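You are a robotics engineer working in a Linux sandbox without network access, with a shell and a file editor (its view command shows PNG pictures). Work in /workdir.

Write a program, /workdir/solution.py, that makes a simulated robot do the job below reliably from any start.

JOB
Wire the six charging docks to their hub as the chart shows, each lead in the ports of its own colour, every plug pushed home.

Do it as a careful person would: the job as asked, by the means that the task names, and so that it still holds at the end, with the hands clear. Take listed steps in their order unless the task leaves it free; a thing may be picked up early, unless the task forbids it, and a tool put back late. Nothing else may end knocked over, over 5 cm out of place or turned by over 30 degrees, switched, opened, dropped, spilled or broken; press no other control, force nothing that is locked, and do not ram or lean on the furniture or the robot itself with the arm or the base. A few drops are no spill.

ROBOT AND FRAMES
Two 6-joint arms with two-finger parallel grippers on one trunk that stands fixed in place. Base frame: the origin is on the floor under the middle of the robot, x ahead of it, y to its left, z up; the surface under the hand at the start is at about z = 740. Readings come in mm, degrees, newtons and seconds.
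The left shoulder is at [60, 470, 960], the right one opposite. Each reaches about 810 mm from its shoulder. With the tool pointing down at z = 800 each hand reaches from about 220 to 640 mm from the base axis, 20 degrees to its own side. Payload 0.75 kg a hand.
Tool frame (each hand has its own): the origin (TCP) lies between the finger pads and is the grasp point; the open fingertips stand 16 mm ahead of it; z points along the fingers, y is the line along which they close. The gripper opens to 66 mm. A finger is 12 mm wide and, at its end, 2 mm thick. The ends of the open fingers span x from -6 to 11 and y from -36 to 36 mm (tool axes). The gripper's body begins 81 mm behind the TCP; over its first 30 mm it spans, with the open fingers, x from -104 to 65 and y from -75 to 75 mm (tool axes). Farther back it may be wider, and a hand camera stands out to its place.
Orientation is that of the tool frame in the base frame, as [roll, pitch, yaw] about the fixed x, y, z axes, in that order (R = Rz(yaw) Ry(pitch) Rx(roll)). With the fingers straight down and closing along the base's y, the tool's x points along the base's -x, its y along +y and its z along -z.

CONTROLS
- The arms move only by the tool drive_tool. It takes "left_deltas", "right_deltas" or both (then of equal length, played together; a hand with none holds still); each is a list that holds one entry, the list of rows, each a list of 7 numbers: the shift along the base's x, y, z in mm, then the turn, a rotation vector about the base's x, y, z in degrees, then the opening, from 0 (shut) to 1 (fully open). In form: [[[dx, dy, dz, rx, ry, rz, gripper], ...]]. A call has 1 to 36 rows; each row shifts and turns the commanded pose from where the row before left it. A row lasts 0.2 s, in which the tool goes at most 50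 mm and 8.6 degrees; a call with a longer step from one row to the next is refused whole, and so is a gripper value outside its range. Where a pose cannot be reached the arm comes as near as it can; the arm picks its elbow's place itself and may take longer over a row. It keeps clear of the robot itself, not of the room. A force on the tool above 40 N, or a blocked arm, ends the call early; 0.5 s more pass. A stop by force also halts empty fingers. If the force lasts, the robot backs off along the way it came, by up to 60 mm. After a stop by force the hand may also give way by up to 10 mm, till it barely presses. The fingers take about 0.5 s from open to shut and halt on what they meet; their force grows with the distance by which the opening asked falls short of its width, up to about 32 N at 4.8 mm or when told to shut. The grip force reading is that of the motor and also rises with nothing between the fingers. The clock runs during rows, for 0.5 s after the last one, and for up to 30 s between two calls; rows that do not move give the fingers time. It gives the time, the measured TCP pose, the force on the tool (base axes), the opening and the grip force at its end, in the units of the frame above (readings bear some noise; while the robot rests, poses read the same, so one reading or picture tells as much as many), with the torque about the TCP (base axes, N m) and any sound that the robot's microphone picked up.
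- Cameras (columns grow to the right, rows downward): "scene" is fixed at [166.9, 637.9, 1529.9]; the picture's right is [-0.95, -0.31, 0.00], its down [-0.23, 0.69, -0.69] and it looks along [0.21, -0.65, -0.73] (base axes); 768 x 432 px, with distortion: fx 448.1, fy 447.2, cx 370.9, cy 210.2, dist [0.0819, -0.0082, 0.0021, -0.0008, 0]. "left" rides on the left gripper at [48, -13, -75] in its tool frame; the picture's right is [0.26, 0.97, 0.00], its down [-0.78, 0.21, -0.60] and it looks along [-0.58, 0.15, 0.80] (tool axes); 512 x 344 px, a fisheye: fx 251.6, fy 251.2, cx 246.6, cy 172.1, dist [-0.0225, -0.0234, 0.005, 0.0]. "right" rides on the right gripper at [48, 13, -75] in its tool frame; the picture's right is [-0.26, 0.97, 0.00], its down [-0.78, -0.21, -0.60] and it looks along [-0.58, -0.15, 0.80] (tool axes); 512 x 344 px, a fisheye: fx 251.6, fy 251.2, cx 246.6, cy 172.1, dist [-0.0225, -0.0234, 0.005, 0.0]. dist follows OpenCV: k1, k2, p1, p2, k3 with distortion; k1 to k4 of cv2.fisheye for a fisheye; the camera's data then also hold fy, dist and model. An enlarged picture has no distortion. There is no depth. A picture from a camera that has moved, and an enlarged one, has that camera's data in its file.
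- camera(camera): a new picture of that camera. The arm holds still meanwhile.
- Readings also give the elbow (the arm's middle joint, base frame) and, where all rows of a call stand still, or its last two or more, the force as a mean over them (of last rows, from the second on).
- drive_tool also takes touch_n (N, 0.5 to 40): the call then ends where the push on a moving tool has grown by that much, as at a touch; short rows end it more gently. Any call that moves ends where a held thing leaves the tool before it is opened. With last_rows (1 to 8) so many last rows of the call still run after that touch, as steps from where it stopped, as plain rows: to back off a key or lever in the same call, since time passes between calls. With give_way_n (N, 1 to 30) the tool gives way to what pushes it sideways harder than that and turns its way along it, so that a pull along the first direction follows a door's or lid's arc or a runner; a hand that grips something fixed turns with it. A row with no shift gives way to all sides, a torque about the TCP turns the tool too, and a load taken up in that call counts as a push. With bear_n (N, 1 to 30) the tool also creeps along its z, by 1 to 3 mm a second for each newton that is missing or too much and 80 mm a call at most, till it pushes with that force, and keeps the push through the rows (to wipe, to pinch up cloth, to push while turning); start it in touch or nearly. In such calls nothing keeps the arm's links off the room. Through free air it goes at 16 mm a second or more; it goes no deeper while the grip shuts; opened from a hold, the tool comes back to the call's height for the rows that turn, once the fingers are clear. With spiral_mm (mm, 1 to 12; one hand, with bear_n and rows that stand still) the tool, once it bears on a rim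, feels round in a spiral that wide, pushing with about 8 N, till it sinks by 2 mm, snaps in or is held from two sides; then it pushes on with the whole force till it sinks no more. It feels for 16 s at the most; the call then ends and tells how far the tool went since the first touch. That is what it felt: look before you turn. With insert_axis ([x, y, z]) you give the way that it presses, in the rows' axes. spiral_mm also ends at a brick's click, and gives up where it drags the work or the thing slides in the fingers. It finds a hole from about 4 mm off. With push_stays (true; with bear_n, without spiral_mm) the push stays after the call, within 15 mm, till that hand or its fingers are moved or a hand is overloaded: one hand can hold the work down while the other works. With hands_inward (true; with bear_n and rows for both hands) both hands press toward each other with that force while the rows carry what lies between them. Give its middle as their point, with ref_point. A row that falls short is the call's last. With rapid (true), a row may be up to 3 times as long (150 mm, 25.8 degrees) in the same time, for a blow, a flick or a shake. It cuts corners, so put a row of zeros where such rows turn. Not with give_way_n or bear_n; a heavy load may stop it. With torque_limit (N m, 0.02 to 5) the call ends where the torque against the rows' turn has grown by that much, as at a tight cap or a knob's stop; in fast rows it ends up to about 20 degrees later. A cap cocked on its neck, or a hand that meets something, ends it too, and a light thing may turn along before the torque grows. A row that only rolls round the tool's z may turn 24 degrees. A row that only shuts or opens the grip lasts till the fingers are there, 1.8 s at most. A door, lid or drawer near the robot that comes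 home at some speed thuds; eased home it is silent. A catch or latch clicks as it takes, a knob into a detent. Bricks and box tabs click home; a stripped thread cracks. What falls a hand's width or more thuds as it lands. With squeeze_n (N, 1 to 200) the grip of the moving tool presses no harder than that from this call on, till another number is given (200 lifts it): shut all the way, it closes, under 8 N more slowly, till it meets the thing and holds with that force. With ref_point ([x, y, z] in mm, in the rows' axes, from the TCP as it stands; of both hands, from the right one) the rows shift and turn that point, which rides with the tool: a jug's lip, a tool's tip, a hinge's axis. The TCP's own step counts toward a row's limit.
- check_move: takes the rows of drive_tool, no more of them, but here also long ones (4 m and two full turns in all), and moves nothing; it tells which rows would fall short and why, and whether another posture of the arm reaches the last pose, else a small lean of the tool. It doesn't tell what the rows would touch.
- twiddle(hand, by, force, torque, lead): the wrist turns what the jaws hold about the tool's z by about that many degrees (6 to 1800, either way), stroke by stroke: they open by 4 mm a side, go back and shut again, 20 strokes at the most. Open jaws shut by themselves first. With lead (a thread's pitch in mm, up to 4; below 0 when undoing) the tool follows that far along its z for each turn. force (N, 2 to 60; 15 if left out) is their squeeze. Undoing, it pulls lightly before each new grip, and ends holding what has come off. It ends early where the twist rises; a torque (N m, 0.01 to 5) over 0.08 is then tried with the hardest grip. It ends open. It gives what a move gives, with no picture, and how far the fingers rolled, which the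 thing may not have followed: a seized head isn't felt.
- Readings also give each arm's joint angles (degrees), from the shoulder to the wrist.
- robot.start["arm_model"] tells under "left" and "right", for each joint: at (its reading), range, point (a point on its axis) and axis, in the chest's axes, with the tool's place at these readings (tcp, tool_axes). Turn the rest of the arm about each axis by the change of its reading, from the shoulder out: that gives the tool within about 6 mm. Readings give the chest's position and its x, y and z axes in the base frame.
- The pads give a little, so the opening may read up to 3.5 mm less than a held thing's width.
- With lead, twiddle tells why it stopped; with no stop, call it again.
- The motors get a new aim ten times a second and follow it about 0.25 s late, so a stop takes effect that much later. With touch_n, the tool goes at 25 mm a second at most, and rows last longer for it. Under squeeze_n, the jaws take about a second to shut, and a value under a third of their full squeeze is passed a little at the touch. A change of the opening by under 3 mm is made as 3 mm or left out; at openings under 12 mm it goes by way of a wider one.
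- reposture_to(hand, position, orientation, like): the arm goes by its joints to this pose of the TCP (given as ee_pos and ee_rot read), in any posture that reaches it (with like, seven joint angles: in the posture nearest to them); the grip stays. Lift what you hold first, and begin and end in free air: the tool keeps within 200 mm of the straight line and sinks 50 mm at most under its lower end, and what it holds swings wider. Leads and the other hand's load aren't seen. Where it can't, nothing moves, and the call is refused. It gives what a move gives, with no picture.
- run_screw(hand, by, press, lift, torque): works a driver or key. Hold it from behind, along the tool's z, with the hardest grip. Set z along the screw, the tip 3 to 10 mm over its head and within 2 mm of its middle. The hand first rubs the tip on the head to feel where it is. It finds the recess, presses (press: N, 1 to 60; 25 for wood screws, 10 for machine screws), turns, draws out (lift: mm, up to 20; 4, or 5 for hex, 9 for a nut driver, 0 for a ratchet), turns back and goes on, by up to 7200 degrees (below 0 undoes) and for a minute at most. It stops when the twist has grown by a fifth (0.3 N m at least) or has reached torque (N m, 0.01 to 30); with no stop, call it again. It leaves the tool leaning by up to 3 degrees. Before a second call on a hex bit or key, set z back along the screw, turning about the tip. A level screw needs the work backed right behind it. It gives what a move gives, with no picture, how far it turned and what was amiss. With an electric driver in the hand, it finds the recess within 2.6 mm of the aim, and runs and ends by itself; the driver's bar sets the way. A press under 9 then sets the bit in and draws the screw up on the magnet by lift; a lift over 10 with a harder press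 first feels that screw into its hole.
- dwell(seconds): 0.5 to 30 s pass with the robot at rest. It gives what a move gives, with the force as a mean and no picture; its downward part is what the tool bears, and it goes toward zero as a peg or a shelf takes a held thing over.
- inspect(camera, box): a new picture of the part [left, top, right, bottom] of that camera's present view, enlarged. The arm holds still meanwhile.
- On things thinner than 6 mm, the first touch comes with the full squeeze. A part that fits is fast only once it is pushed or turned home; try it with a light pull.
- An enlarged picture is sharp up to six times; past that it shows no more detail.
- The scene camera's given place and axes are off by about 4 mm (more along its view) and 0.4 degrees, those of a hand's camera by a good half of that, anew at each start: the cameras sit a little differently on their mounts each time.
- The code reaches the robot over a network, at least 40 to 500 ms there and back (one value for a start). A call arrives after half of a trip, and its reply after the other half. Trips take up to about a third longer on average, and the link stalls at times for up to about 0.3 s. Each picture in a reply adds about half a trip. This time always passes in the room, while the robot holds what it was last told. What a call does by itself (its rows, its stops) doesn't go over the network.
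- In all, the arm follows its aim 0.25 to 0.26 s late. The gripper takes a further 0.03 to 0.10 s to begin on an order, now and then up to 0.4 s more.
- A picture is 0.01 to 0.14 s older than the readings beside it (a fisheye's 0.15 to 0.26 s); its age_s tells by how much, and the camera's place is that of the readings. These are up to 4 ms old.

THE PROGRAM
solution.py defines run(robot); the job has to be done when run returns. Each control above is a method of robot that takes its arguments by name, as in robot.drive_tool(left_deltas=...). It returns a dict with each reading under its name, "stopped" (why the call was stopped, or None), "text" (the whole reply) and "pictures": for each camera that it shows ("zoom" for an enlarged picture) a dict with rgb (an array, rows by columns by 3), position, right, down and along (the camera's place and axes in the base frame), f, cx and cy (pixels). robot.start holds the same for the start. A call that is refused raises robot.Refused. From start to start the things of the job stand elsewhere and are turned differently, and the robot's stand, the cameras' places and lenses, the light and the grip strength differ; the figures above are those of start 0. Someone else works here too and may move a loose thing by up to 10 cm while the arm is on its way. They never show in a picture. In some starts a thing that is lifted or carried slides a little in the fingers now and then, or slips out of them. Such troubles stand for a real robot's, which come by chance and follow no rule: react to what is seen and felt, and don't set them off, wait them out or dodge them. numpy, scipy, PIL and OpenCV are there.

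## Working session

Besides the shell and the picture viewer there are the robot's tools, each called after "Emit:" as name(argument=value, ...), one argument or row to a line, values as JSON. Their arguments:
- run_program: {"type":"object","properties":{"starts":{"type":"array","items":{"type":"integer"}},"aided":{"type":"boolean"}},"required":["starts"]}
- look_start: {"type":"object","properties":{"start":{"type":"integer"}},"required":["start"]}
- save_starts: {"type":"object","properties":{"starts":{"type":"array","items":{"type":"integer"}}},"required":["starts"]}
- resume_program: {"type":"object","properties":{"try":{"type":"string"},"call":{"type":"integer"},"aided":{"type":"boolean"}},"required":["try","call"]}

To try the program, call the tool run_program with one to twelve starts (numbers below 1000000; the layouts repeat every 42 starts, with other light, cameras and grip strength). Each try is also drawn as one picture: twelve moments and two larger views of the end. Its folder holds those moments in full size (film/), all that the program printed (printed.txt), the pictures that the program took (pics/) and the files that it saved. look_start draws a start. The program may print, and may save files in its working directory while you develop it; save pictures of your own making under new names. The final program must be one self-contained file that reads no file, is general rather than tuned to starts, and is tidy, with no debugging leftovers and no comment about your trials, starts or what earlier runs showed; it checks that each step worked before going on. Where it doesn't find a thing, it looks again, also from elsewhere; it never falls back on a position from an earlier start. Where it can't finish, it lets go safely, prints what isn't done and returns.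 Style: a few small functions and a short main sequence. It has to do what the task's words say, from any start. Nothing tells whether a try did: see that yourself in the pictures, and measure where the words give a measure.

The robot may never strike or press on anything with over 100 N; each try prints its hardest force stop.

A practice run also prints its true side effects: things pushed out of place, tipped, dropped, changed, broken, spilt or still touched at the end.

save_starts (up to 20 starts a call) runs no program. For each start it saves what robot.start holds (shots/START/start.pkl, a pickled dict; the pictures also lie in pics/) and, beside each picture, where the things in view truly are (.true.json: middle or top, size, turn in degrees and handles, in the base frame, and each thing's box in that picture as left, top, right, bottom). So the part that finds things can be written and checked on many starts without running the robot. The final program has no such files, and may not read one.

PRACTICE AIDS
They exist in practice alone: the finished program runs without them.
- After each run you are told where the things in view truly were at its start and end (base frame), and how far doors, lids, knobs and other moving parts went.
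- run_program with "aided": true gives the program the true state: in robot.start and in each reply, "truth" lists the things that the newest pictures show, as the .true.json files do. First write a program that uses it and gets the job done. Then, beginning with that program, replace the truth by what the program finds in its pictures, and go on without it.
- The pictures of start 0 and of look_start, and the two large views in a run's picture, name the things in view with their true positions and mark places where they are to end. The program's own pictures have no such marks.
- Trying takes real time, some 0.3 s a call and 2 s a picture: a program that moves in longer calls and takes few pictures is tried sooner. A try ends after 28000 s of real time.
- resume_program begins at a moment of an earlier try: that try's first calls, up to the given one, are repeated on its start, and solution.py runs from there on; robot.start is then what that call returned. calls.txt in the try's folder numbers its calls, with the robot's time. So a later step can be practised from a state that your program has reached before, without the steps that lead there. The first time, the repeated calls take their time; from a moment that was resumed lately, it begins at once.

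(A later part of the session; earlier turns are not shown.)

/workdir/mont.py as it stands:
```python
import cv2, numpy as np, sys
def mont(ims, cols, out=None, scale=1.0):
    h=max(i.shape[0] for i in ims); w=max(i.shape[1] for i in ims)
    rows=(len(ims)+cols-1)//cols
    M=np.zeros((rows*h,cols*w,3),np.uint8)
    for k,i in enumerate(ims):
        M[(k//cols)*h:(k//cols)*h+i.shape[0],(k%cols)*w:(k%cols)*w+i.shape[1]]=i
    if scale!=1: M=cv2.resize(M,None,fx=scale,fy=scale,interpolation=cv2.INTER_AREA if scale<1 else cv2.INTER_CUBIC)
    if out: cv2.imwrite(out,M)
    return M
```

Emit:
run_program(
  starts=[10,0,15,18,33,19,1,17],
)

```text
start 10: the program ran to its end; ended at 730 s after 449 calls; force stops 0; side effects: none; picture: runs/019_start10/film.png
truly, at the start (base frame, mm): blue lead middle [210.0, -39.0, 742.0]; flat blue plug middle [210.0, -209.0, 746.0], turned 180.0 degrees; round blue plug middle [211.0, 130.0, 746.0], turned 0.0 degrees; yellow lead middle [282.0, 54.0, 742.0]; flat yellow plug middle [324.0, -110.0, 746.0], turned -166.0 degrees; round yellow plug middle [239.0, 218.0, 746.0], turned 14.0 degrees; red lead middle [330.0, 34.0, 742.0]; flat red plug middle [379.0, -129.0, 746.0], turned -163.0 degrees; round red plug middle [281.0, 196.0, 746.0], turned 17.0 degrees; green lead middle [394.0, -382.0, 742.0]; flat green plug middle [420.0, -215.0, 746.0], turned -9.0 degrees; round green plug middle [368.0, -551.0, 746.0], turned 171.0 degrees; purple lead middle [259.0, -359.0, 742.0]; flat purple plug middle [274.0, -190.0, 746.0], turned -5.0 degrees; round purple plug middle [245.0, -528.0, 746.0], turned 175.0 degrees; orange lead middle [308.0, -387.0, 742.0]
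truly, at the end (base frame, mm): blue lead middle [370.0, 71.0, 761.0]; flat blue plug middle [437.0, -60.0, 770.0], turned -90.0 degrees; round blue plug middle [438.0, 195.0, 770.0], turned -90.0 degrees; yellow lead middle [366.0, -8.0, 759.0]; flat yellow plug middle [437.0, -132.0, 770.0], turned -90.0 degrees; round yellow plug middle [438.0, 110.0, 770.0], turned -90.0 degrees; red lead middle [346.0, -32.0, 753.0]; flat red plug middle [437.0, -96.0, 770.0], turned -90.0 degrees; round red plug middle [438.0, 25.0, 770.0], turned -90.0 degrees; green lead middle [350.0, -250.0, 753.0]; flat green plug middle [437.0, -168.0, 770.0], turned -90.0 degrees; purple lead middle [351.0, -326.0, 756.0]; flat purple plug middle [437.0, -240.0, 770.0], turned -90.0 degrees; round purple plug middle [438.0, -410.0, 770.0], turned -90.0 degrees; orange lead middle [385.0, -356.0, 759.0]; flat orange plug middle [437.0, -204.0, 770.0], turned -89.0 degrees
{'GRIP': 12, '  from': 12, 'SETBACK': 0, 'STOPPED': 0, 'PRESS': 0, 'lay down': 0, 'RAKE': 2, 'REFUSED': 0, 'snap': 12}
All twelve plugs are home.

start 0: the program ran to its end; ended at 701 s after 483 calls; force stops 0; side effects: none; picture: runs/019_start0/film.png
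truly, at the start (base frame, mm): blue lead middle [448.0, 197.0, 744.0]; flat blue plug middle [431.0, 30.0, 746.0], turned 179.0 degrees; round blue plug middle [472.0, 364.0, 746.0], turned -9.0 degrees; yellow lead middle [314.0, 100.0, 742.0]; flat yellow plug middle [314.0, -70.0, 746.0], turned -180.0 degrees; round yellow plug middle [314.0, 269.0, 746.0], turned 0.0 degrees; red lead middle [468.0, 130.0, 744.0]; flat red plug middle [450.0, -40.0, 746.0], turned 175.0 degrees; round red plug middle [483.0, 298.0, 746.0], turned -6.0 degrees; green lead middle [470.0, -379.0, 742.0]; flat green plug middle [450.0, -212.0, 746.0], turned 12.0 degrees; round green plug middle [520.0, -544.0, 746.0], turned -168.0 degrees; purple lead middle [409.0, -411.0, 742.0]; flat purple plug middle [354.0, -251.0, 746.0], turned 19.0 degrees; round purple plug middle [465.0, -572.0, 746.0], turned -161.0 degrees; orange lead middle [450.0, -276.0, 743.0]
truly, at the end (base frame, mm): blue lead middle [470.0, 124.0, 754.0]; flat blue plug middle [537.0, -10.0, 770.0], turned -91.0 degrees; round blue plug middle [537.0, 246.0, 771.0], turned -91.0 degrees; yellow lead middle [402.0, 4.0, 749.0]; flat yellow plug middle [537.0, -82.0, 770.0], turned -89.0 degrees; round yellow plug middle [327.0, 155.0, 746.0], turned 14.0 degrees; red lead middle [445.0, 53.0, 749.0]; flat red plug middle [537.0, -46.0, 770.0], turned -90.0 degrees; round red plug middle [473.0, 207.0, 746.0], turned -24.0 degrees; green lead middle [450.0, -209.0, 752.0]; flat green plug middle [537.0, -118.0, 770.0], turned -90.0 degrees; round green plug middle [537.0, -275.0, 770.0], turned -90.0 degrees; purple lead middle [450.0, -278.0, 756.0]; flat purple plug middle [537.0, -190.0, 770.0],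 turned -90.0 degrees; round purple plug middle [538.0, -360.0, 770.0], turned -90.0 degrees; orange lead middle [485.0, -306.0, 760.0]
{'GRIP': 15, '  from': 10, 'SETBACK': 2, 'STOPPED': 0, 'PRESS': 1, 'lay down': 3, 'RAKE': 0, 'REFUSED': 0, 'snap': 10}
Not plugged in: red round, yellow round

start 15: the program ran to its end; ended at 782 s after 477 calls; force stops 0; side effects: none; picture: runs/019_start15/film.png
truly, at the start (base frame, mm): blue lead middle [300.0, 141.0, 743.0]; flat blue plug middle [317.0, -28.0, 746.0], turned -177.0 degrees; round blue plug middle [292.0, 310.0, 746.0], turned -1.0 degrees; yellow lead middle [299.0, 140.0, 742.0]; flat yellow plug middle [267.0, -27.0, 746.0], turned 172.0 degrees; round yellow plug middle [335.0, 306.0, 746.0], turned -6.0 degrees; red lead middle [400.0, 177.0, 742.0]; flat red plug middle [395.0, 7.0, 746.0], turned 179.0 degrees; round red plug middle [404.0, 346.0, 746.0], turned -1.0 degrees; green lead middle [369.0, -361.0, 742.0]; flat green plug middle [389.0, -193.0, 746.0], turned -7.0 degrees; round green plug middle [348.0, -530.0, 746.0], turned 173.0 degrees; purple lead middle [212.0, -274.0, 742.0]; flat purple plug middle [212.0, -105.0, 746.0], turned 0.0 degrees; round purple plug middle [213.0, -444.0, 746.0], turned -180.0 degrees; orange lead middle [312.0, -271.0, 742.0]
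truly, at the end (base frame, mm): blue lead middle [371.0, 122.0, 759.0]; flat blue plug middle [437.0, -10.0, 770.0], turned -90.0 degrees; round blue plug middle [438.0, 245.0, 770.0], turned -90.0 degrees; yellow lead middle [364.0, 42.0, 759.0]; flat yellow plug middle [437.0, -82.0, 770.0], turned -91.0 degrees; round yellow plug middle [438.0, 160.0, 770.0], turned -90.0 degrees; red lead middle [348.0, 24.0, 752.0]; flat red plug middle [437.0, -46.0, 770.0], turned -89.0 degrees; round red plug middle [438.0, 75.0, 770.0], turned -90.0 degrees; green lead middle [349.0, -201.0, 753.0]; flat green plug middle [437.0, -118.0, 770.0], turned -91.0 degrees; round green plug middle [438.0, -275.0, 770.0], turned -90.0 degrees; purple lead middle [351.0, -275.0, 756.0]; flat purple plug middle [437.0, -190.0, 770.0], turned -90.0 degrees; round purple plug middle [438.0, -360.0, 770.0], turned -90.0 degrees; orange lead middle [384.0, -306.0, 764.0]
{'GRIP': 12, '  from': 14, 'SETBACK': 0, 'STOPPED': 0, 'PRESS': 0, 'lay down': 0, 'RAKE': 2, 'REFUSED': 0, 'snap': 12}
All twelve plugs are home.

start 18: the program ran to its end; ended at 774 s after 465 calls; force stops 0; side effects: none; picture: runs/019_start18/film.png
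truly, at the start (base frame, mm): blue lead middle [210.0, -39.0, 742.0]; flat blue plug middle [207.0, -208.0, 746.0], turned 179.0 degrees; round blue plug middle [213.0, 131.0, 746.0], turned -1.0 degrees; yellow lead middle [253.0, 122.0, 742.0]; flat yellow plug middle [260.0, -47.0, 746.0], turned -178.0 degrees; round yellow plug middle [246.0, 292.0, 746.0], turned 2.0 degrees; red lead middle [344.0, 52.0, 742.0]; flat red plug middle [327.0, -117.0, 746.0], turned 174.0 degrees; round red plug middle [360.0, 221.0, 746.0], turned -6.0 degrees; green lead middle [358.0, -323.0, 742.0]; flat green plug middle [370.0, -154.0, 746.0], turned -4.0 degrees; round green plug middle [345.0, -493.0, 746.0], turned 176.0 degrees; purple lead middle [382.0, -461.0, 742.0]; flat purple plug middle [415.0, -295.0, 746.0], turned -11.0 degrees; round purple plug middle [349.0, -628.0, 746.0], turned 169.0 degrees; orange lead middle [227.0, -301.0, 742.0]
truly, at the end (base frame, mm): blue lead middle [370.0, 71.0, 760.0]; flat blue plug middle [437.0, -60.0, 770.0], turned -90.0 degrees; round blue plug middle [438.0, 195.0, 770.0], turned -90.0 degrees; yellow lead middle [366.0, -8.0, 758.0]; flat yellow plug middle [437.0, -132.0, 770.0], turned -91.0 degrees; round yellow plug middle [438.0, 110.0, 770.0], turned -90.0 degrees; red lead middle [346.0, -27.0, 752.0]; flat red plug middle [437.0, -96.0, 770.0], turned -90.0 degrees; round red plug middle [438.0, 25.0, 770.0], turned -91.0 degrees; green lead middle [349.0, -251.0, 753.0]; flat green plug middle [437.0, -168.0, 770.0], turned -90.0 degrees; round green plug middle [438.0, -325.0, 770.0], turned -90.0 degrees; purple lead middle [353.0, -327.0, 752.0]; flat purple plug middle [437.0, -240.0, 770.0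], turned -91.0 degrees; round purple plug middle [438.0, -410.0, 770.0], turned -90.0 degrees; orange lead middle [381.0, -357.0, 765.0]
{'GRIP': 12, '  from': 12, 'SETBACK': 0, 'STOPPED': 0, 'PRESS': 0, 'lay down': 0, 'RAKE': 4, 'REFUSED': 0, 'snap': 12}
All twelve plugs are home.

start 33: the program ran to its end; ended at 734 s after 514 calls; force stops 0; side effects: none; picture: runs/019_start33/film.png
truly, at the start (base frame, mm): blue lead middle [410.0, 56.0, 742.0]; flat blue plug middle [402.0, -114.0, 746.0], turned 177.0 degrees; round blue plug middle [417.0, 225.0, 746.0], turned -3.0 degrees; yellow lead middle [325.0, 113.0, 742.0]; flat yellow plug middle [316.0, -57.0, 746.0], turned 177.0 degrees; round yellow plug middle [335.0, 282.0, 746.0], turned -3.0 degrees; red lead middle [538.0, 140.0, 742.0]; flat red plug middle [516.0, -34.0, 746.0], turned 163.0 degrees; round red plug middle [618.0, 289.0, 746.0], turned -17.0 degrees; green lead middle [470.0, -382.0, 744.0]; flat green plug middle [451.0, -215.0, 747.0], turned 8.0 degrees; round green plug middle [478.0, -552.0, 746.0], turned -176.0 degrees; purple lead middle [336.0, -318.0, 742.0]; flat purple plug middle [349.0, -150.0, 746.0], turned -4.0 degrees; round purple plug middle [323.0, -488.0, 746.0], turned 176.0 degrees; orange lead middle [446.0, -363.0, 743.0]
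truly, at the end (base frame, mm): blue lead middle [469.0, 70.0, 755.0]; flat blue plug middle [537.0, -60.0, 770.0], turned -91.0 degrees; round blue plug middle [537.0, 195.0, 770.0], turned -90.0 degrees; yellow lead middle [462.0, -9.0, 758.0]; flat yellow plug middle [537.0, -132.0, 770.0], turned -90.0 degrees; round yellow plug middle [538.0, 110.0, 770.0], turned -90.0 degrees; red lead middle [455.0, 4.0, 754.0]; flat red plug middle [537.0, -96.0, 770.0], turned -90.0 degrees; round red plug middle [538.0, 25.0, 770.0], turned -91.0 degrees; green lead middle [481.0, -278.0, 757.0]; flat green plug middle [537.0, -168.0, 770.0], turned 91.0 degrees; round green plug middle [538.0, -325.0, 770.0], turned 90.0 degrees; purple lead middle [452.0, -325.0, 754.0]; flat purple plug middle [537.0, -240.0, 770.0], turned -90.0 degrees; round purple plug middle [538.0, -410.0, 770.0], turned -90.0 degrees; orange lead middle [486.0, -352.0, 755.0]
{'GRIP': 15, '  from': 12, 'SETBACK': 2, 'STOPPED': 0, 'PRESS': 0, 'lay down': 3, 'RAKE': 0, 'REFUSED': 0, 'snap': 12}
All twelve plugs are home.

start 19: the program ran to its end; ended at 929 s after 508 calls; force stops 0; side effects: none; picture: runs/019_start19/film.png
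truly, at the start (base frame, mm): blue lead middle [524.0, 236.0, 742.0]; flat blue plug middle [520.0, 66.0, 746.0], turned 179.0 degrees; round blue plug middle [528.0, 405.0, 746.0], turned -1.0 degrees; yellow lead middle [329.0, 113.0, 742.0]; flat yellow plug middle [330.0, -57.0, 746.0], turned -180.0 degrees; round yellow plug middle [328.0, 282.0, 746.0], turned 0.0 degrees; red lead middle [472.0, 122.0, 742.0]; flat red plug middle [498.0, -46.0, 746.0], turned -171.0 degrees; round red plug middle [445.0, 289.0, 746.0], turned 9.0 degrees; green lead middle [544.0, -398.0, 744.0]; flat green plug middle [509.0, -223.0, 746.0], turned 22.0 degrees; round green plug middle [638.0, -537.0, 746.0], turned -158.0 degrees; purple lead middle [427.0, -252.0, 743.0]; flat purple plug middle [436.0, -84.0, 746.0], turned 0.0 degrees; round purple plug middle [437.0, -423.0, 746.0], turned -180.0 degrees; orange lead middle [449.0, -335.0, 742.0]
truly, at the end (base frame, mm): blue lead middle [472.0, 123.0, 756.0]; flat blue plug middle [537.0, -9.0, 770.0], turned -91.0 degrees; round blue plug middle [537.0, 245.0, 770.0], turned -90.0 degrees; yellow lead middle [465.0, 43.0, 759.0]; flat yellow plug middle [537.0, -81.0, 770.0], turned -91.0 degrees; round yellow plug middle [538.0, 160.0, 770.0], turned -90.0 degrees; red lead middle [445.0, 19.0, 753.0]; flat red plug middle [537.0, -46.0, 770.0], turned -89.0 degrees; round red plug middle [538.0, 75.0, 770.0], turned -90.0 degrees; green lead middle [450.0, -227.0, 752.0]; flat green plug middle [537.0, -118.0, 770.0], turned -89.0 degrees; purple lead middle [451.0, -275.0, 757.0]; flat purple plug middle [537.0, -190.0, 770.0], turned -89.0 degrees; round purple plug middle [538.0, -360.0, 770.0], turned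 -90.0 degrees; orange lead middle [487.0, -306.0, 760.0]; flat orange plug middle [537.0, -154.0, 770.0], turned -89.0 degrees
{'GRIP': 15, '  from': 13, 'SETBACK': 1, 'STOPPED': 0, 'PRESS': 0, 'lay down': 3, 'RAKE': 0, 'REFUSED': 0, 'snap': 12}
All twelve plugs are home.

start 1: the program ran to its end; ended at 738 s after 489 calls; force stops 0; side effects: none; picture: runs/019_start1/film.png
truly, at the start (base frame, mm): blue lead middle [312.0, 91.0, 742.0]; flat blue plug middle [315.0, -79.0, 746.0], turned -179.0 degrees; round blue plug middle [309.0, 260.0, 746.0], turned 1.0 degrees; yellow lead middle [234.0, 145.0, 742.0]; flat yellow plug middle [239.0, -25.0, 746.0], turned -178.0 degrees; round yellow plug middle [229.0, 314.0, 746.0], turned 2.0 degrees; red lead middle [428.0, -9.0, 742.0]; flat red plug middle [425.0, -179.0, 746.0], turned 179.0 degrees; round red plug middle [430.0, 160.0, 746.0], turned -1.0 degrees; green lead middle [355.0, -250.0, 742.0]; flat green plug middle [355.0, -81.0, 746.0], turned 0.0 degrees; round green plug middle [356.0, -420.0, 746.0], turned -180.0 degrees; purple lead middle [250.0, -376.0, 742.0]; flat purple plug middle [230.0, -208.0, 746.0], turned 7.0 degrees; round purple plug middle [271.0, -545.0, 746.0], turned -173.0 degrees; orange lead middle [400.0, -236.0, 742.0]
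truly, at the end (base frame, mm): blue lead middle [371.0, 122.0, 758.0]; flat blue plug middle [437.0, -10.0, 770.0], turned -90.0 degrees; round blue plug middle [438.0, 245.0, 770.0], turned -90.0 degrees; yellow lead middle [365.0, 41.0, 759.0]; flat yellow plug middle [437.0, -82.0, 770.0], turned -90.0 degrees; round yellow plug middle [438.0, 160.0, 770.0], turned -90.0 degrees; red lead middle [347.0, 15.0, 753.0]; flat red plug middle [437.0, -46.0, 770.0], turned -90.0 degrees; round red plug middle [438.0, 75.0, 770.0], turned -90.0 degrees; green lead middle [350.0, -201.0, 753.0]; flat green plug middle [437.0, -118.0, 770.0], turned -90.0 degrees; round green plug middle [438.0, -275.0, 770.0], turned -90.0 degrees; purple lead middle [351.0, -276.0, 755.0]; flat purple plug middle [437.0, -190.0, 770.0], turned -90.0 degrees; round purple plug middle [438.0, -360.0, 770.0], turned -90.0 degrees; orange lead middle [386.0, -306.0, 760.0]
{'GRIP': 13, '  from': 13, 'SETBACK': 0, 'STOPPED': 0, 'PRESS': 0, 'lay down': 1, 'RAKE': 1, 'REFUSED': 0, 'snap': 12}
All twelve plugs are home.

start 17: the program ran to its end; ended at 1043 s after 574 calls; force stops 0; side effects: none; picture: runs/019_start17/film.png
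truly, at the start (base frame, mm): blue lead middle [509.0, 178.0, 742.0]; flat blue plug middle [504.0, 8.0, 746.0], turned 178.0 degrees; round blue plug middle [514.0, 347.0, 746.0], turned -2.0 degrees; yellow lead middle [338.0, 164.0, 742.0]; flat yellow plug middle [321.0, -5.0, 746.0], turned 174.0 degrees; round yellow plug middle [354.0, 332.0, 746.0], turned -6.0 degrees; red lead middle [489.0, 247.0, 742.0]; flat red plug middle [462.0, 64.0, 746.0], turned 162.0 degrees; round red plug middle [567.0, 387.0, 746.0], turned -18.0 degrees; green lead middle [532.0, -350.0, 742.0]; flat green plug middle [511.0, -181.0, 746.0], turned 15.0 degrees; round green plug middle [598.0, -509.0, 746.0], turned -165.0 degrees; purple lead middle [337.0, -254.0, 742.0]; flat purple plug middle [363.0, -87.0, 746.0], turned -9.0 degrees; round purple plug middle [311.0, -422.0, 746.0], turned 171.0 degrees; orange lead middle [468.0, -267.0, 744.0]
truly, at the end (base frame, mm): blue lead middle [459.0, 153.0, 761.0]; flat blue plug middle [536.0, 42.0, 770.0], turned -94.0 degrees; round blue plug middle [537.0, 295.0, 770.0], turned -89.0 degrees; yellow lead middle [462.0, 94.0, 762.0]; round yellow plug middle [538.0, 210.0, 771.0], turned -90.0 degrees; red lead middle [456.0, 103.0, 752.0]; flat red plug middle [537.0, 4.0, 769.0], turned -89.0 degrees; round red plug middle [538.0, 125.0, 770.0], turned -90.0 degrees; green lead middle [447.0, -161.0, 752.0]; round green plug middle [538.0, -225.0, 770.0], turned -90.0 degrees; purple lead middle [451.0, -225.0, 757.0]; round purple plug middle [538.0, -310.0, 770.0], turned -90.0 degrees; orange lead middle [484.0, -255.0, 760.0]; round orange plug middle [538.0, -395.0, 770.0], turned -90.0 degrees; lighted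 hand mirror middle [645.0, -395.0, 822.0], turned -90.0 degrees; lint remover middle [645.0, -310.0, 813.0], turned -90.0 degrees
{'GRIP': 18, '  from': 13, 'SETBACK': 3, 'STOPPED': 0, 'PRESS': 0, 'lay down': 6, 'RAKE': 0, 'REFUSED': 0, 'snap': 12}
All twelve plugs are home.
```

```bash
cd /workdir && rm -rf parts_019 && cp -r parts parts_019 && grep -v -E "swing|  push|adjust" runs/019_start0/log.txt | cut -c1-200 | head -150
```

```text
    0.04    0.01    0.02] 1.187712918464389
    0.05    0.01    0.03] 1.1792243243762923
   -0.13   -0.1    -0.02] 1.2129616786241513
   -0.06   -0.05   -0.02] 1.2498985699501806
   -0.1    -0.03   -0.02] 1.235748699294611
   -0.18   -0.12   -0.08] 1.2384542977451476
[13] dock green 1.0 [  -1.09 -176.45    3.05] [1.   1.   0.65]
[14] dock orange 0.98 [  -3.75 -345.22    3.29] [1. 1. 1.]
[15] dock purple 1.0 [  -2.01 -260.69    2.69] [1.   1.   0.65]
[17] dock blue 0.96 [ -1.97 345.48   1.83] [1.   1.   0.83]
[18] dock red 1.0 [  2.46 172.14  -1.86] [0.08 0.78 0.09]
[19] dock yellow 1.0 [  1.47 256.76  -1.27] [0.03 0.74 0.  ]
[22] dock red 1.0 [  3.65 170.47  -1.32] [0.05 0.74 0.  ]
[23] dock yellow 1.0 [  0.06 256.07   0.35] [0.03 0.72 0.  ]
[26] dock red 1.0 [  2.84 171.12  -4.09] [0.15 0.79 0.17]
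[27] dock yellow 0.99 [ -1.43 260.66   0.48] [0.2  0.8  0.22]
[29] lying blue flat [0.53 0.29 0.97 0.63] [434.3   28.97 742.21] [  4.7    0.42 -90.91]
[31] lying red flat [0.48 0.26 1.   0.32] [456.36 -40.82 744.59] [  2.12   1.27 -95.6 ]
[34] lying yellow flat [0.62 0.29 0.99 0.36] [319.76 -70.16 745.81] [  0.44  -0.83 -90.58]
[37] lying green flat [0.54 0.33 0.92 0.57] [ 454.94 -211.52  741.12] [ -2.6    1.03 101.23]
[39] lying orange flat [0.47 0.37 0.97 0.63] [ 422.28 -109.9   746.48] [ -0.67  -0.15 103.51]
[41] lying purple flat [0.52 0.22 0.81 0.33 0.69 0.09 0.64 0.11 0.45 0.11] [ 357.59 -251.35  744.72] [  6.3   -0.   107.78]
[43] lying red flat [0.57 0.37 1.   0.34] [454.87 -41.19 745.54] [  3.47   0.06 -96.06]
[43] crowded [0.02 0.02 0.02 0.02 0.01 0.02 0.01] -1
[43] GRIP ('red', 'flat') right [ 20.   0. 180.  -1.   0.] None 74.6
[44] hover 0.87 [-2.31 -0.97 -0.96  0.41  4.01 -0.16]
[44] down 84.0 [ 1.21  1.32 -1.03] F [-1.7 -1.4  0.7] w 35.1  
[44] shut 85.6 [ 1.71  1.11 -0.83] F [-1.  -0.3 -0.7] w 15.9  
[44] lay down [-85. -60. -24.] [  0.     0.   -45.57] True False
[46] lying red flat [0.46 0.36 1.   0.61] [ 473.15 -107.01  746.49] [  2.25   3.27 -56.05]
[46] crowded [0.   0.   0.01 0.   0.01 0.01 0.  ] -1
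[46] GRIP ('red', 'flat') right [25.  0.  0. -1.  0.] 0 101.6
[47] hover 0.99 [-2.94  1.15  1.65  2.35  4.06  0.98]
[47] down 110.6 [ 2.24  1.31 -0.49] F [ 0.  -0.6  0.1] w 34.8  
[47] shut 112.2 [ 2.45  1.5  -0.29] F [-2.5 -3.2 -0.2] w 15.9  
[48] held [0.8  0.42 0.81 0.81 0.59] [ 0.41  1.55  1.81 -0.2   5.78 -0.55] 15.9
[49] port [ 0.22 -0.89 -0.85] [1.   0.47 0.85]
[49]   from [-14.2   -0.34  -1.13  -0.17   0.01   0.21]
[50] port [-1.48 -0.57  0.09] [0.81 1.   0.  ]
[50] home? 0.49 [ 1.1  -0.12  0.13  0.61  0.21  0.26] [0.49 0.84]
[50] RESULT ('red', 'flat') True
[52] lying green flat [0.56 0.31 0.98 0.63] [ 453.54 -212.39  745.15] [ -6.01  -0.26 101.31]
[52] crowded [0.   0.02 0.08 0.   0.13 0.   0.  ] -1
[52] GRIP ('green', 'flat') right [25.   -4.81  0.   -1.    0.  ] 0 143.3
[53] hover 0.99 [-1.84 -1.3   0.92 -0.03  6.68  0.37]
[53] down 152.8 [-0.27 -0.69 -1.67] F [-4.7 -0.3  1.5] w 27.0  
[53] shut 154.4 [ 0.84  0.09 -0.97] F [0.4 0.5 1. ] w 15.9  
[54] held [0.9] [-0.81  0.17  3.27 -1.7  -0.75  0.81] 15.9
[55] port [ 2.32 -0.91 -0.75] [1.   0.74 0.85]
[55]   from [-13.09  -0.62   0.91  -0.08  -0.15   0.03]
[56] port [-0.4  -0.11  0.34] [0.81 1.   0.  ]
[56] home? 0.52 [ 0.51 -0.01  0.11  0.57  0.1   0.09] [0.51 0.95]
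[56] RESULT ('green', 'flat') True
[59] lying green round [0.97 0.54] [ 485.86 -444.06  745.89] [  0.92   0.09 -90.2 ]
[59] crowded [0.08 0.15 0.24 0.02 0.45 0.   0.4 ] -1
[59] GRIP ('green', 'round') right [25.   0.   0.  -1.   3.5] 0 188.6
[60] hover 0.78 [-1.01  0.57  0.89 -0.53 -0.01  0.09]
[60] down 198.2 [2.66 0.45 4.81] F [-2.9 -0.5  4. ] w 22.6  
[60] shut 199.8 [4.17 0.54 5.31] F [-0.5  0.4  3.4] w 0.0  
[60] SETBACK the fingers missed it or caught something else
[62] lying green round [0.96 0.54] [ 487.39 -441.34  746.02] [ -0.18   0.81 -89.51]
[62] crowded [0.11 0.19 0.28 0.05 0.46 0.01 0.38] 3
[62] GRIP ('green', 'round') right [30.   0.   0.   3.   3.5] 0 210.6
[63] hover 0.75 [-0.83  1.29 -0.03 -1.24 -0.48  0.01]
[63] down 220.2 [1.27 0.36 5.23] F [-6.8 -1.8  6. ] w 22.6  
[63] shut 221.9 [2.37 0.15 5.92] F [-3.2  0.1  2.8] w 0.0  
[63] SETBACK the fingers missed it or caught something else
[65] lying green round [0.41 0.96] [ 488.65 -440.91  746.31] [  0.22  -0.42 -89.22]
[65] crowded [0.11 0.19 0.28 0.05 0.46 0.01 0.37] 8
[65] GRIP ('green', 'round') right [ 20.   0. 180.   8.   0.] None 233.8
[66] hover 0.94 [-3.61 -2.21  0.68  0.2   2.41  0.22]
[66] down 244.0 [-0.55 -0.22 -2.21] F [-5.2  1.4 -0.1] w 22.9  
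[66] shut 245.6 [ 0.35 -0.13 -1.92] F [-0.4  0.6 -0.2] w 11.9  
[66] lay down [-175.    0.  -24.] [ 0.    0.   -0.57] True False
[68] lying green round [0.94 0.58] [ 383.36 -279.41  747.9 ] [ -0.37  -0.16 -22.77]
[68] crowded [0.12 0.1  0.08 0.12 0.31 0.09 0.36] -9
[68] GRIP ('green', 'round') right [25.   0.   0.  -9.   3.5] 0 262.8
[69] hover 0.92 [ 0.54 -0.44 -0.32 15.62  1.45  0.44]
[69] down 271.7 [ 0.74  0.88 -0.68] F [-1.1 -1.1  0.2] w 22.9  
[69] shut 273.5 [ 1.34  1.77 -0.39] F [1.4 0.3 0.5] w 11.9  
[70] held [0.78 0.73 0.66 0.46 0.35] [ 0.42 -0.45  2.81  2.67  9.07  0.87] 11.9
[71] port [ 0.11  0.8  -2.29] [0.68 1.   1.  ]
[71]   from [-13.     1.49  -0.24  -0.21  -0.29   0.16]
[72] port [ 0.35  1.35 -1.58] [0.8 1.  0. ]
[72] home? 0.64 [-0.64 -0.14  0.   -0.76  0.08  0.48] [0.65 0.91]
[72] PRESS ('green', 'round') 11.9
[73] port [ 0.08  1.29 -1.66] [0.8 1.  0. ]
[73] home? 0.63 [ 0.66  0.07  0.01 -1.13  0.11  0.15] [0.61 0.95]
[73] RESULT ('green', 'round') True
[76] lying blue flat [0.6  0.4  0.99 0.42] [424.58 -40.38 741.52] [  3.27  -1.49 -90.25]
[76] crowded [0.   0.   0.   0.   0.02 0.   0.03] -1
[76] GRIP ('blue', 'flat') left [20.  0.  0. -1.  0.] None 339.9
[77] hover 0.99 [-3.86 -9.03  3.2  -3.49  1.96  0.16]
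[77] down 353.9 [ 0.78 -0.97  0.97] F [-7.4 10.9  5.9] w 35.4  
[77] shut 355.5 [ 1.09 -2.14  1.08] F [ 4.  -2.9  7.9] w 15.9  
[77] lay down [-145.  -30.  -24.] [ 0.    0.   -0.57] True False
[79] lying blue flat [0.65 0.31 0.99 0.63] [411.78 -42.89 742.21] [  2.34  -0.45 -21.24]
[79] crowded [0. 0. 0. 0. 0. 0. 0.] -1
[79] GRIP ('blue', 'flat') right [35.  0.  0. -1.  0.] 0 371.7
[80] hover 0.99 [-4.37  0.55  3.95 -0.37  1.17  0.18]
[80] down 380.8 [ 0.5   0.59 -1.58] F [-3.2 -6.1  1.8] w 26.7  
[80] shut 382.4 [ 0.6   0.7  -1.47] F [-2.5 -4.7  0.4] w 15.9  
[81] held [0.63 0.63 0.63 0.63 0.64] [ 0.53  0.09  1.43 -0.6  -0.25 -0.39] 15.9
[82] port [ 1.78 -2.39 -1.77] [1.   0.   0.51]
[82]   from [-12.74  -0.11   2.32   0.12  -0.28  -0.33]
[83] port [-2.49 -0.66 -0.59] [0.79 1.   0.  ]
[83] home? 0.51 [ 1.2  -0.11  0.13  0.74  0.4   0.21] [0.49 0.94]
[83] RESULT ('blue', 'flat') True
[86] lying blue round [0.97 0.5 ] [450.47 256.1  743.38] [-0.21 -0.96 64.52]
[86] crowded [0.01 0.01 0.01 0.01 0.   0.01 0.  ] -1
[86] GRIP ('blue', 'round') left [25.  0.  0. -1.  0.] 0 418.1
[87] hover 0.98 [-6.72  4.81  1.32  0.12 -2.63 -0.8 ]
[87] down 427.3 [ 0.14 -1.15  1.25] F [-0.4 -2.   6.2] w 31.3  
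[87] shut 428.9 [ 0.14 -1.05  1.26] F [-0.4 -2.1  3.4] w 11.9  
[88] held [0.97] [ 0.16  1.44 -0.48  0.36 -1.31  0.43] 11.9
[89] port [-0.07  2.03  0.47] [1. 1. 1.]
[89]   from [-13.64  -0.35  -0.66   0.04  -0.09  -0.2 ]
[90] port [0.6  1.3  0.18] [0.8 1.  0. ]
[90] home? 0.62 [ 0.14  0.43 -0.01  2.76  0.07 -0.94] [0.65 0.95]
[90] RESULT ('blue', 'round') True
[92] lying orange flat [0.57 0.27 0.95 0.57] [ 419.16 -108.46  745.56] [-0.83  0.33 92.42]
[92] crowded [0. 0. 0. 0. 0. 0. 0.] -1
[92] GRIP ('orange', 'flat') right [25.  0.  0. -1.  0.] 0 462.7
[93] hover 0.97 [-3.67 -2.18  0.93  1.01  1.28  0.16]
[93] down 472.0 [ 2.21  0.49 -2.84] F [ 1.8 -0.1 -1. ] w 26.7  
[93] shut 473.6 [ 2.31  0.48 -2.74] F [-0.3 -0.6  0.1] w 15.9  
[94] held [0.93] [-0.79  0.28  2.74  0.26  0.38  0.55] 15.9
[95] port [ 1.66 -0.55  0.04] [0.98 0.43 0.67]
[95]   from [-13.74  -0.27  -0.62  -0.01   0.06   0.08]
[96] port [-0.17 -0.09  0.67] [0.81 1.   0.  ]
[96] home? 0.51 [ 0.62 -0.11  0.02 -0.19  0.12 -0.08] [0.55 0.95]
[96] RESULT ('orange', 'flat') True
[99] lying orange round [0.29 0.41] [ 448.46 -270.08  745.83] [ 0.45 -0.34 36.96]
[100] lying orange round [0.42 0.29] [ 452.39 -195.81  745.58] [  1.2    0.32 109.79]
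[102] lying orange round [0.97 0.55] [ 511.8  -426.27  745.81] [  2.58  -0.39 -68.61]
[102] crowded [0. 0. 0. 0. 0. 0. 0.] -1
[102] GRIP ('orange', 'round') right [25.  0.  0. -1.  0.] -15 509.7
[103] hover 0.98 [-2.54  1.41  1.25 -0.61  2.43 -0.06]
[103] down 519.1 [-0.18 -0.58 -2.98] F [-3.4  0.5  0.3] w 22.9  
[103] shut 520.7 [ 1.03 -0.6  -2.98] F [0.6 0.8 0.6] w 11.9  
[104] held [0.88] [ 0.71  0.02  1.57 -0.48 -0.98  0.24] 11.9
[105] port [ 2.03  0.53 -2.33] [1. 1. 1.]
[105]   from [-14.73   0.23   0.07  -0.17   0.18   0.11]
[106] port [ 2.11  0.79 -2.09] [0.79 1.   0.  ]
[106] home? 0.66 [ 0.21  0.    0.05  0.14  0.16 -0.22] [0.7  0.95]
[106] RESULT ('orange', 'round') True
[108] lying purple flat [0.53 0.24 0.96 0.35] [ 357.74 -247.98  744.99] [ -5.78  -0.74 106.64]
[108] crowded [0. 0. 0. 0. 0. 0. 0.] -1
[108] GRIP ('purple', 'flat') right [25.  0.  0. -1.  0.] 0 552.1
[109] hover 0.99 [-3.51 -1.74  1.28  0.41  7.2   1.25]
```

```bash
cd /workdir && for s in 33 19 17 1; do echo "== $s"; grep -E "GRIP|SETBACK|RAKE|lay down|PRESS|STOPPED|REFUSED" runs/019_start$s/log.txt | cut -c1-170; done
```

```text
== 33
[54] GRIP ('red', 'flat') right [ 32.   0. 180.  -1.   0.] None 93.0
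[55] lay down [-115.    0.  -24.] [  0.     0.   -45.68] True False
[57] GRIP ('red', 'flat') right [25.  0.  0. -1.  0.] 0 121.3
[64] GRIP ('red', 'round') left [25.  0.  0. -1.  0.] 0 165.8
[66] lay down [-85.  30. -24.] [ 0.    0.   -0.68] True False
[66] SETBACK the port is out of reach as the plug sits in the fingers
[68] GRIP ('red', 'round') left [25.  0.  0. -1.  0.] 0 195.7
[69] lay down [-85. -30. -24.] [ 0.    0.   -0.68] True False
[69] SETBACK the port is out of reach as the plug sits in the fingers
[71] GRIP ('red', 'round') left [25.  0.  0. -5.  0.] 0 220.1
[77] GRIP ('orange', 'flat') right [25.  0.  0. -1.  0.] 0 267.1
[83] GRIP ('orange', 'round') right [25.  0.  0. -1.  0.] -15 310.2
[89] GRIP ('green', 'flat') right [25.  0.  0. -1.  0.] 0 356.2
[96] GRIP ('green', 'round') right [25.  0.  0. -1.  0.] 0 402.7
[102] GRIP ('blue', 'flat') right [25.  0.  0. -1.  0.] 0 446.7
[108] GRIP ('blue', 'round') left [25.  0.  0. -1.  0.] 0 491.6
[114] GRIP ('purple', 'flat') right [25.   -7.07  0.   -1.    0.  ] 0 535.4
[121] GRIP ('purple', 'round') right [25.  0.  0. -1.  0.] -15 579.5
[127] GRIP ('yellow', 'flat') right [25.  0.  0. -1.  0.] 0 622.2
[134] GRIP ('yellow', 'round') left [25.  0.  0. -1.  0.] 0 668.4
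== 19
[36] GRIP ('blue', 'flat') left [20. 15.  0. -1.  0.] None 90.5
[37] lay down [-115.   -0.  -24.] [0.   0.   0.32] True False
[39] GRIP ('blue', 'flat') right [45.  6.  0. -1.  0.] 0 124.3
[46] GRIP ('blue', 'round') left [25.  0.  0. -1.  0.] 0 180.6
[52] GRIP ('green', 'flat') right [ 25. -12.   0.  -1.   0.] 0 235.7
[59] GRIP ('green', 'round') right [25.  0.  0. -1.  0.] 0 294.4
[65] GRIP ('red', 'flat') right [ 20.  -8. 180.  -5.   0.] None 350.0
[66] lay down [-145.    0.  -24.] [  0.     0.   -44.68] True False
[68] GRIP ('red', 'flat') right [25.   6.   0.  -1.   3.5] 0 382.5
[70] lay down [-85.  30. -24.] [0.   0.   0.32] True False
[70] SETBACK the port is out of reach as the plug sits in the fingers
[72] GRIP ('red', 'flat') right [25.  6.  0. -1.  0.] 0 415.6
[81] GRIP ('red', 'round') left [25.  0.  0. -1.  0.] 0 506.4
[87] GRIP ('orange', 'flat') right [25.   0.   0.  -5.   3.5] 0 561.2
[100] GRIP ('orange', 'round') right [25.  0.  0. -1.  0.] -15 624.2
[106] GRIP ('purple', 'flat') right [25.  0.  0. -1.  0.] 0 680.2
[112] GRIP ('purple', 'round') right [25.  0.  0. -1.  0.] 0 734.1
[118] GRIP ('yellow', 'flat') right [25.  0.  0. -1.  0.] 0 788.2
[124] GRIP ('yellow', 'round') left [25.  0.  0. -1.  0.] 0 842.9
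== 17
[44] GRIP ('orange', 'flat') right [25.  0.  0. -1.  0.] 0 107.1
[51] GRIP ('orange', 'round') right [25.  0.  0. -1.  0.] -15 161.9
[57] GRIP ('green', 'flat') right [ 25. -12.   0.  -1.   0.] 0 215.4
[64] GRIP ('green', 'round') right [32.  0. 15. -1.  0.] None 273.7
[65] lay down [-115.  -60.  -24.] [ 0.    0.   -0.11] True False
[67] GRIP ('green', 'round') right [25.  0.  0. -1.  0.] 0 306.6
[74] GRIP ('blue', 'flat') left [25.  6.  0. -1.  0.] 0 361.8
[78] lay down [-85. -30. -24.] [ 0.    0.   -0.11] True False
[78] SETBACK the port is out of reach as the plug sits in the fingers
[81] GRIP ('blue', 'flat') left [25.  0.  0. -1.  0.] 0 433.9
[88] GRIP ('blue', 'round') left [25.  0.  0. -1.  0.] 0 492.2
[94] GRIP ('red', 'flat') left [40.  0.  0.  3.  0.] 0 545.6
[95] lay down [-85.   0. -24.] [ 0.    0.   -0.11] True False
[95] SETBACK the port is out of reach as the plug sits in the fingers
[97] GRIP ('red', 'flat') left [45.  0.  0. -5.  0.] 0 577.8
[99] lay down [-85. -30. -24.] [ 0.    0.   -0.11] True False
[99] SETBACK it doesn't sit well in the fingers
[101] GRIP ('red', 'flat') left [40.  0.  0. -1.  0.] 0 614.3
[108] GRIP ('red', 'round') left [ 20.   0. -15.  -1.   0.] None 669.7
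[109] lay down [-145.  -30.  -24.] [ 0.    0.   -0.11] True False
[111] GRIP ('red', 'round') left [25.  0.  0. -1.  0.] 0 701.2
[117] GRIP ('purple', 'flat') right [25.  0.  0. -1.  0.] 0 753.7
[124] GRIP ('purple', 'round') right [25.  0.  0. -1.  0.] 0 807.9
[130] GRIP ('yellow', 'flat') left [20.  0.  0. -1.  0.] None 751.6
[131] lay down [-85.  30. -24.] [ 0.    0.   -0.11] True False
[133] GRIP ('yellow', 'flat') right [25. 12.  0. -9.  0.] 0 897.1
[139] GRIP ('yellow', 'round') left [25.  0.  0. -1.  0.] 0 952.0
== 1
[39] GRIP ('red', 'flat') right [10. 15.  0. -1.  0.] None 72.0
[40] lay down [-85.  30. -24.] [0.   0.   0.85] True False
[42] GRIP ('red', 'flat') right [25.  0.  0. -1.  0.] 0 101.8
[49] GRIP ('red', 'round') left [30.  0.  0. -1.  0.] 0 149.6
[55] GRIP ('orange', 'flat') right [25.  0.  0. -1.  0.] 0 195.6
[69] GRIP ('orange', 'round') right [25.  0.  0. -1.  0.] -15 253.4
[75] GRIP ('green', 'flat') right [25.  0.  0. -1.  0.] 0 298.3
[82] GRIP ('green', 'round') right [25.  0.  0. -1.  0.] 0 344.4
[88] GRIP ('blue', 'flat') left [25.  0.  0. -1.  0.] 0 193.2
[96] GRIP ('blue', 'round') left [25.  0.  0. -1.  0.] 0 466.3
[102] GRIP ('yellow', 'flat') right [ 20. -17.   0.  -1.   0.] 0 394.4
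[108] GRIP ('yellow', 'round') left [25.  6.  0. -1.  0.] 0 563.1
[114] RAKE ('purple', 'flat') right 20 [ 238.19 -204.28  745.33]
[116] GRIP ('purple', 'flat') right [25.   0.   0.  -1.   3.5] 0 627.2
[122] GRIP ('purple', 'round') right [25.  0.  0. -1.  0.] -15 672.8
```

```bash
cd /workdir && cat vm.py vl.py t10.py vd.py && python3 vm.py "[('019_start0',16),('019_start0',18),('019_start0',19),('019_start0',22)]" 0.6
```

```text
import sys
from solution import *
from mont import *
ims=[]
for run,k in eval(sys.argv[1]):
    e=load(run)[k]; v=getview(e); im=cv2.imread(e['file'])
    m=sum(v.mask(c)[...,None]*np.array(b) for c,b in dict(orange=(0,140,255),yellow=(0,255,255),red=(0,0,255),green=(0,200,0),blue=(255,100,0),purple=(255,0,200)).items())
    cv2.putText(im,f"{run[9:]} {k} {e['tag']}",(3,20),0,.8,(255,255,255),2); ims+=[im,np.clip(m,0,255).astype(np.uint8)]
mont(ims,int(sys.argv[3]) if len(sys.argv)>3 else 8,'v/a.png',float(sys.argv[2]))
import sys
from solution import load
from mont import *
L=load(sys.argv[1]); ims=[]
for k in eval(sys.argv[2]):
    im=cv2.imread(L[k]['file']); cv2.putText(im,f"{k} {L[k]['tag']}",(3,20),0,.8,(255,255,255),2); ims.append(im)
mont(ims,int(sys.argv[3]),'v/a.png',float(sys.argv[4]) if len(sys.argv)>4 else 1)
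import sys,solution as S
from solution import *
from vd import draw
from mont import mont
ims=[]
for run,k in eval(sys.argv[1]):
    L=load(run); e=L[k]; key=e['key']; view=getview(e); port=L[0]['ports'][key]; S.DEBUG=[]; S.LOG.append({})
    half=PLUG_WIDTH[key[1]]/2; sign=1 if e['cam']=='left' else -1
    def past_fingers(view, T, points, owner):
        return (abs(points[:, 1] * sign - 5.5) < half + 5) & (points[:, 2] > -12.5)
    match, seen = measure_port(view, key, port, past_fingers)
    print(k,match,step_between(port,seen)[:3])
    ims+=[draw(S.DEBUG[0])]
mont(ims,3,'v/a.png',1)
import cv2,numpy as np
def draw(d,crop=None,size=512):
    view,px,hit,shown,n,f=d; im=np.clip(view.rgb[...,::-1]**.7*255**.3,0,255).astype(np.uint8)
    lo=np.zeros(2); s=size/max(im.shape[:2])
    if crop: 
        c=(px.max(0)+px.min(0))/2; w=(px.max(0)-px.min(0)).max()*crop; lo=c-w/2; s=size/w
    im=cv2.warpAffine(im,np.array([[s,0,-lo[0]*s],[0,s,-lo[1]*s]]),(size,size),flags=cv2.INTER_CUBIC)
    for p,h,sh in zip(px,hit,shown):
        q=(p-lo)*s
        if abs(q).max()<5000: cv2.circle(im,tuple((q*16).astype(int).tolist()),18,(255,255,255) if h else (255,0,255) if sh else (128,128,0),-1,cv2.LINE_AA,4)
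    return im
```

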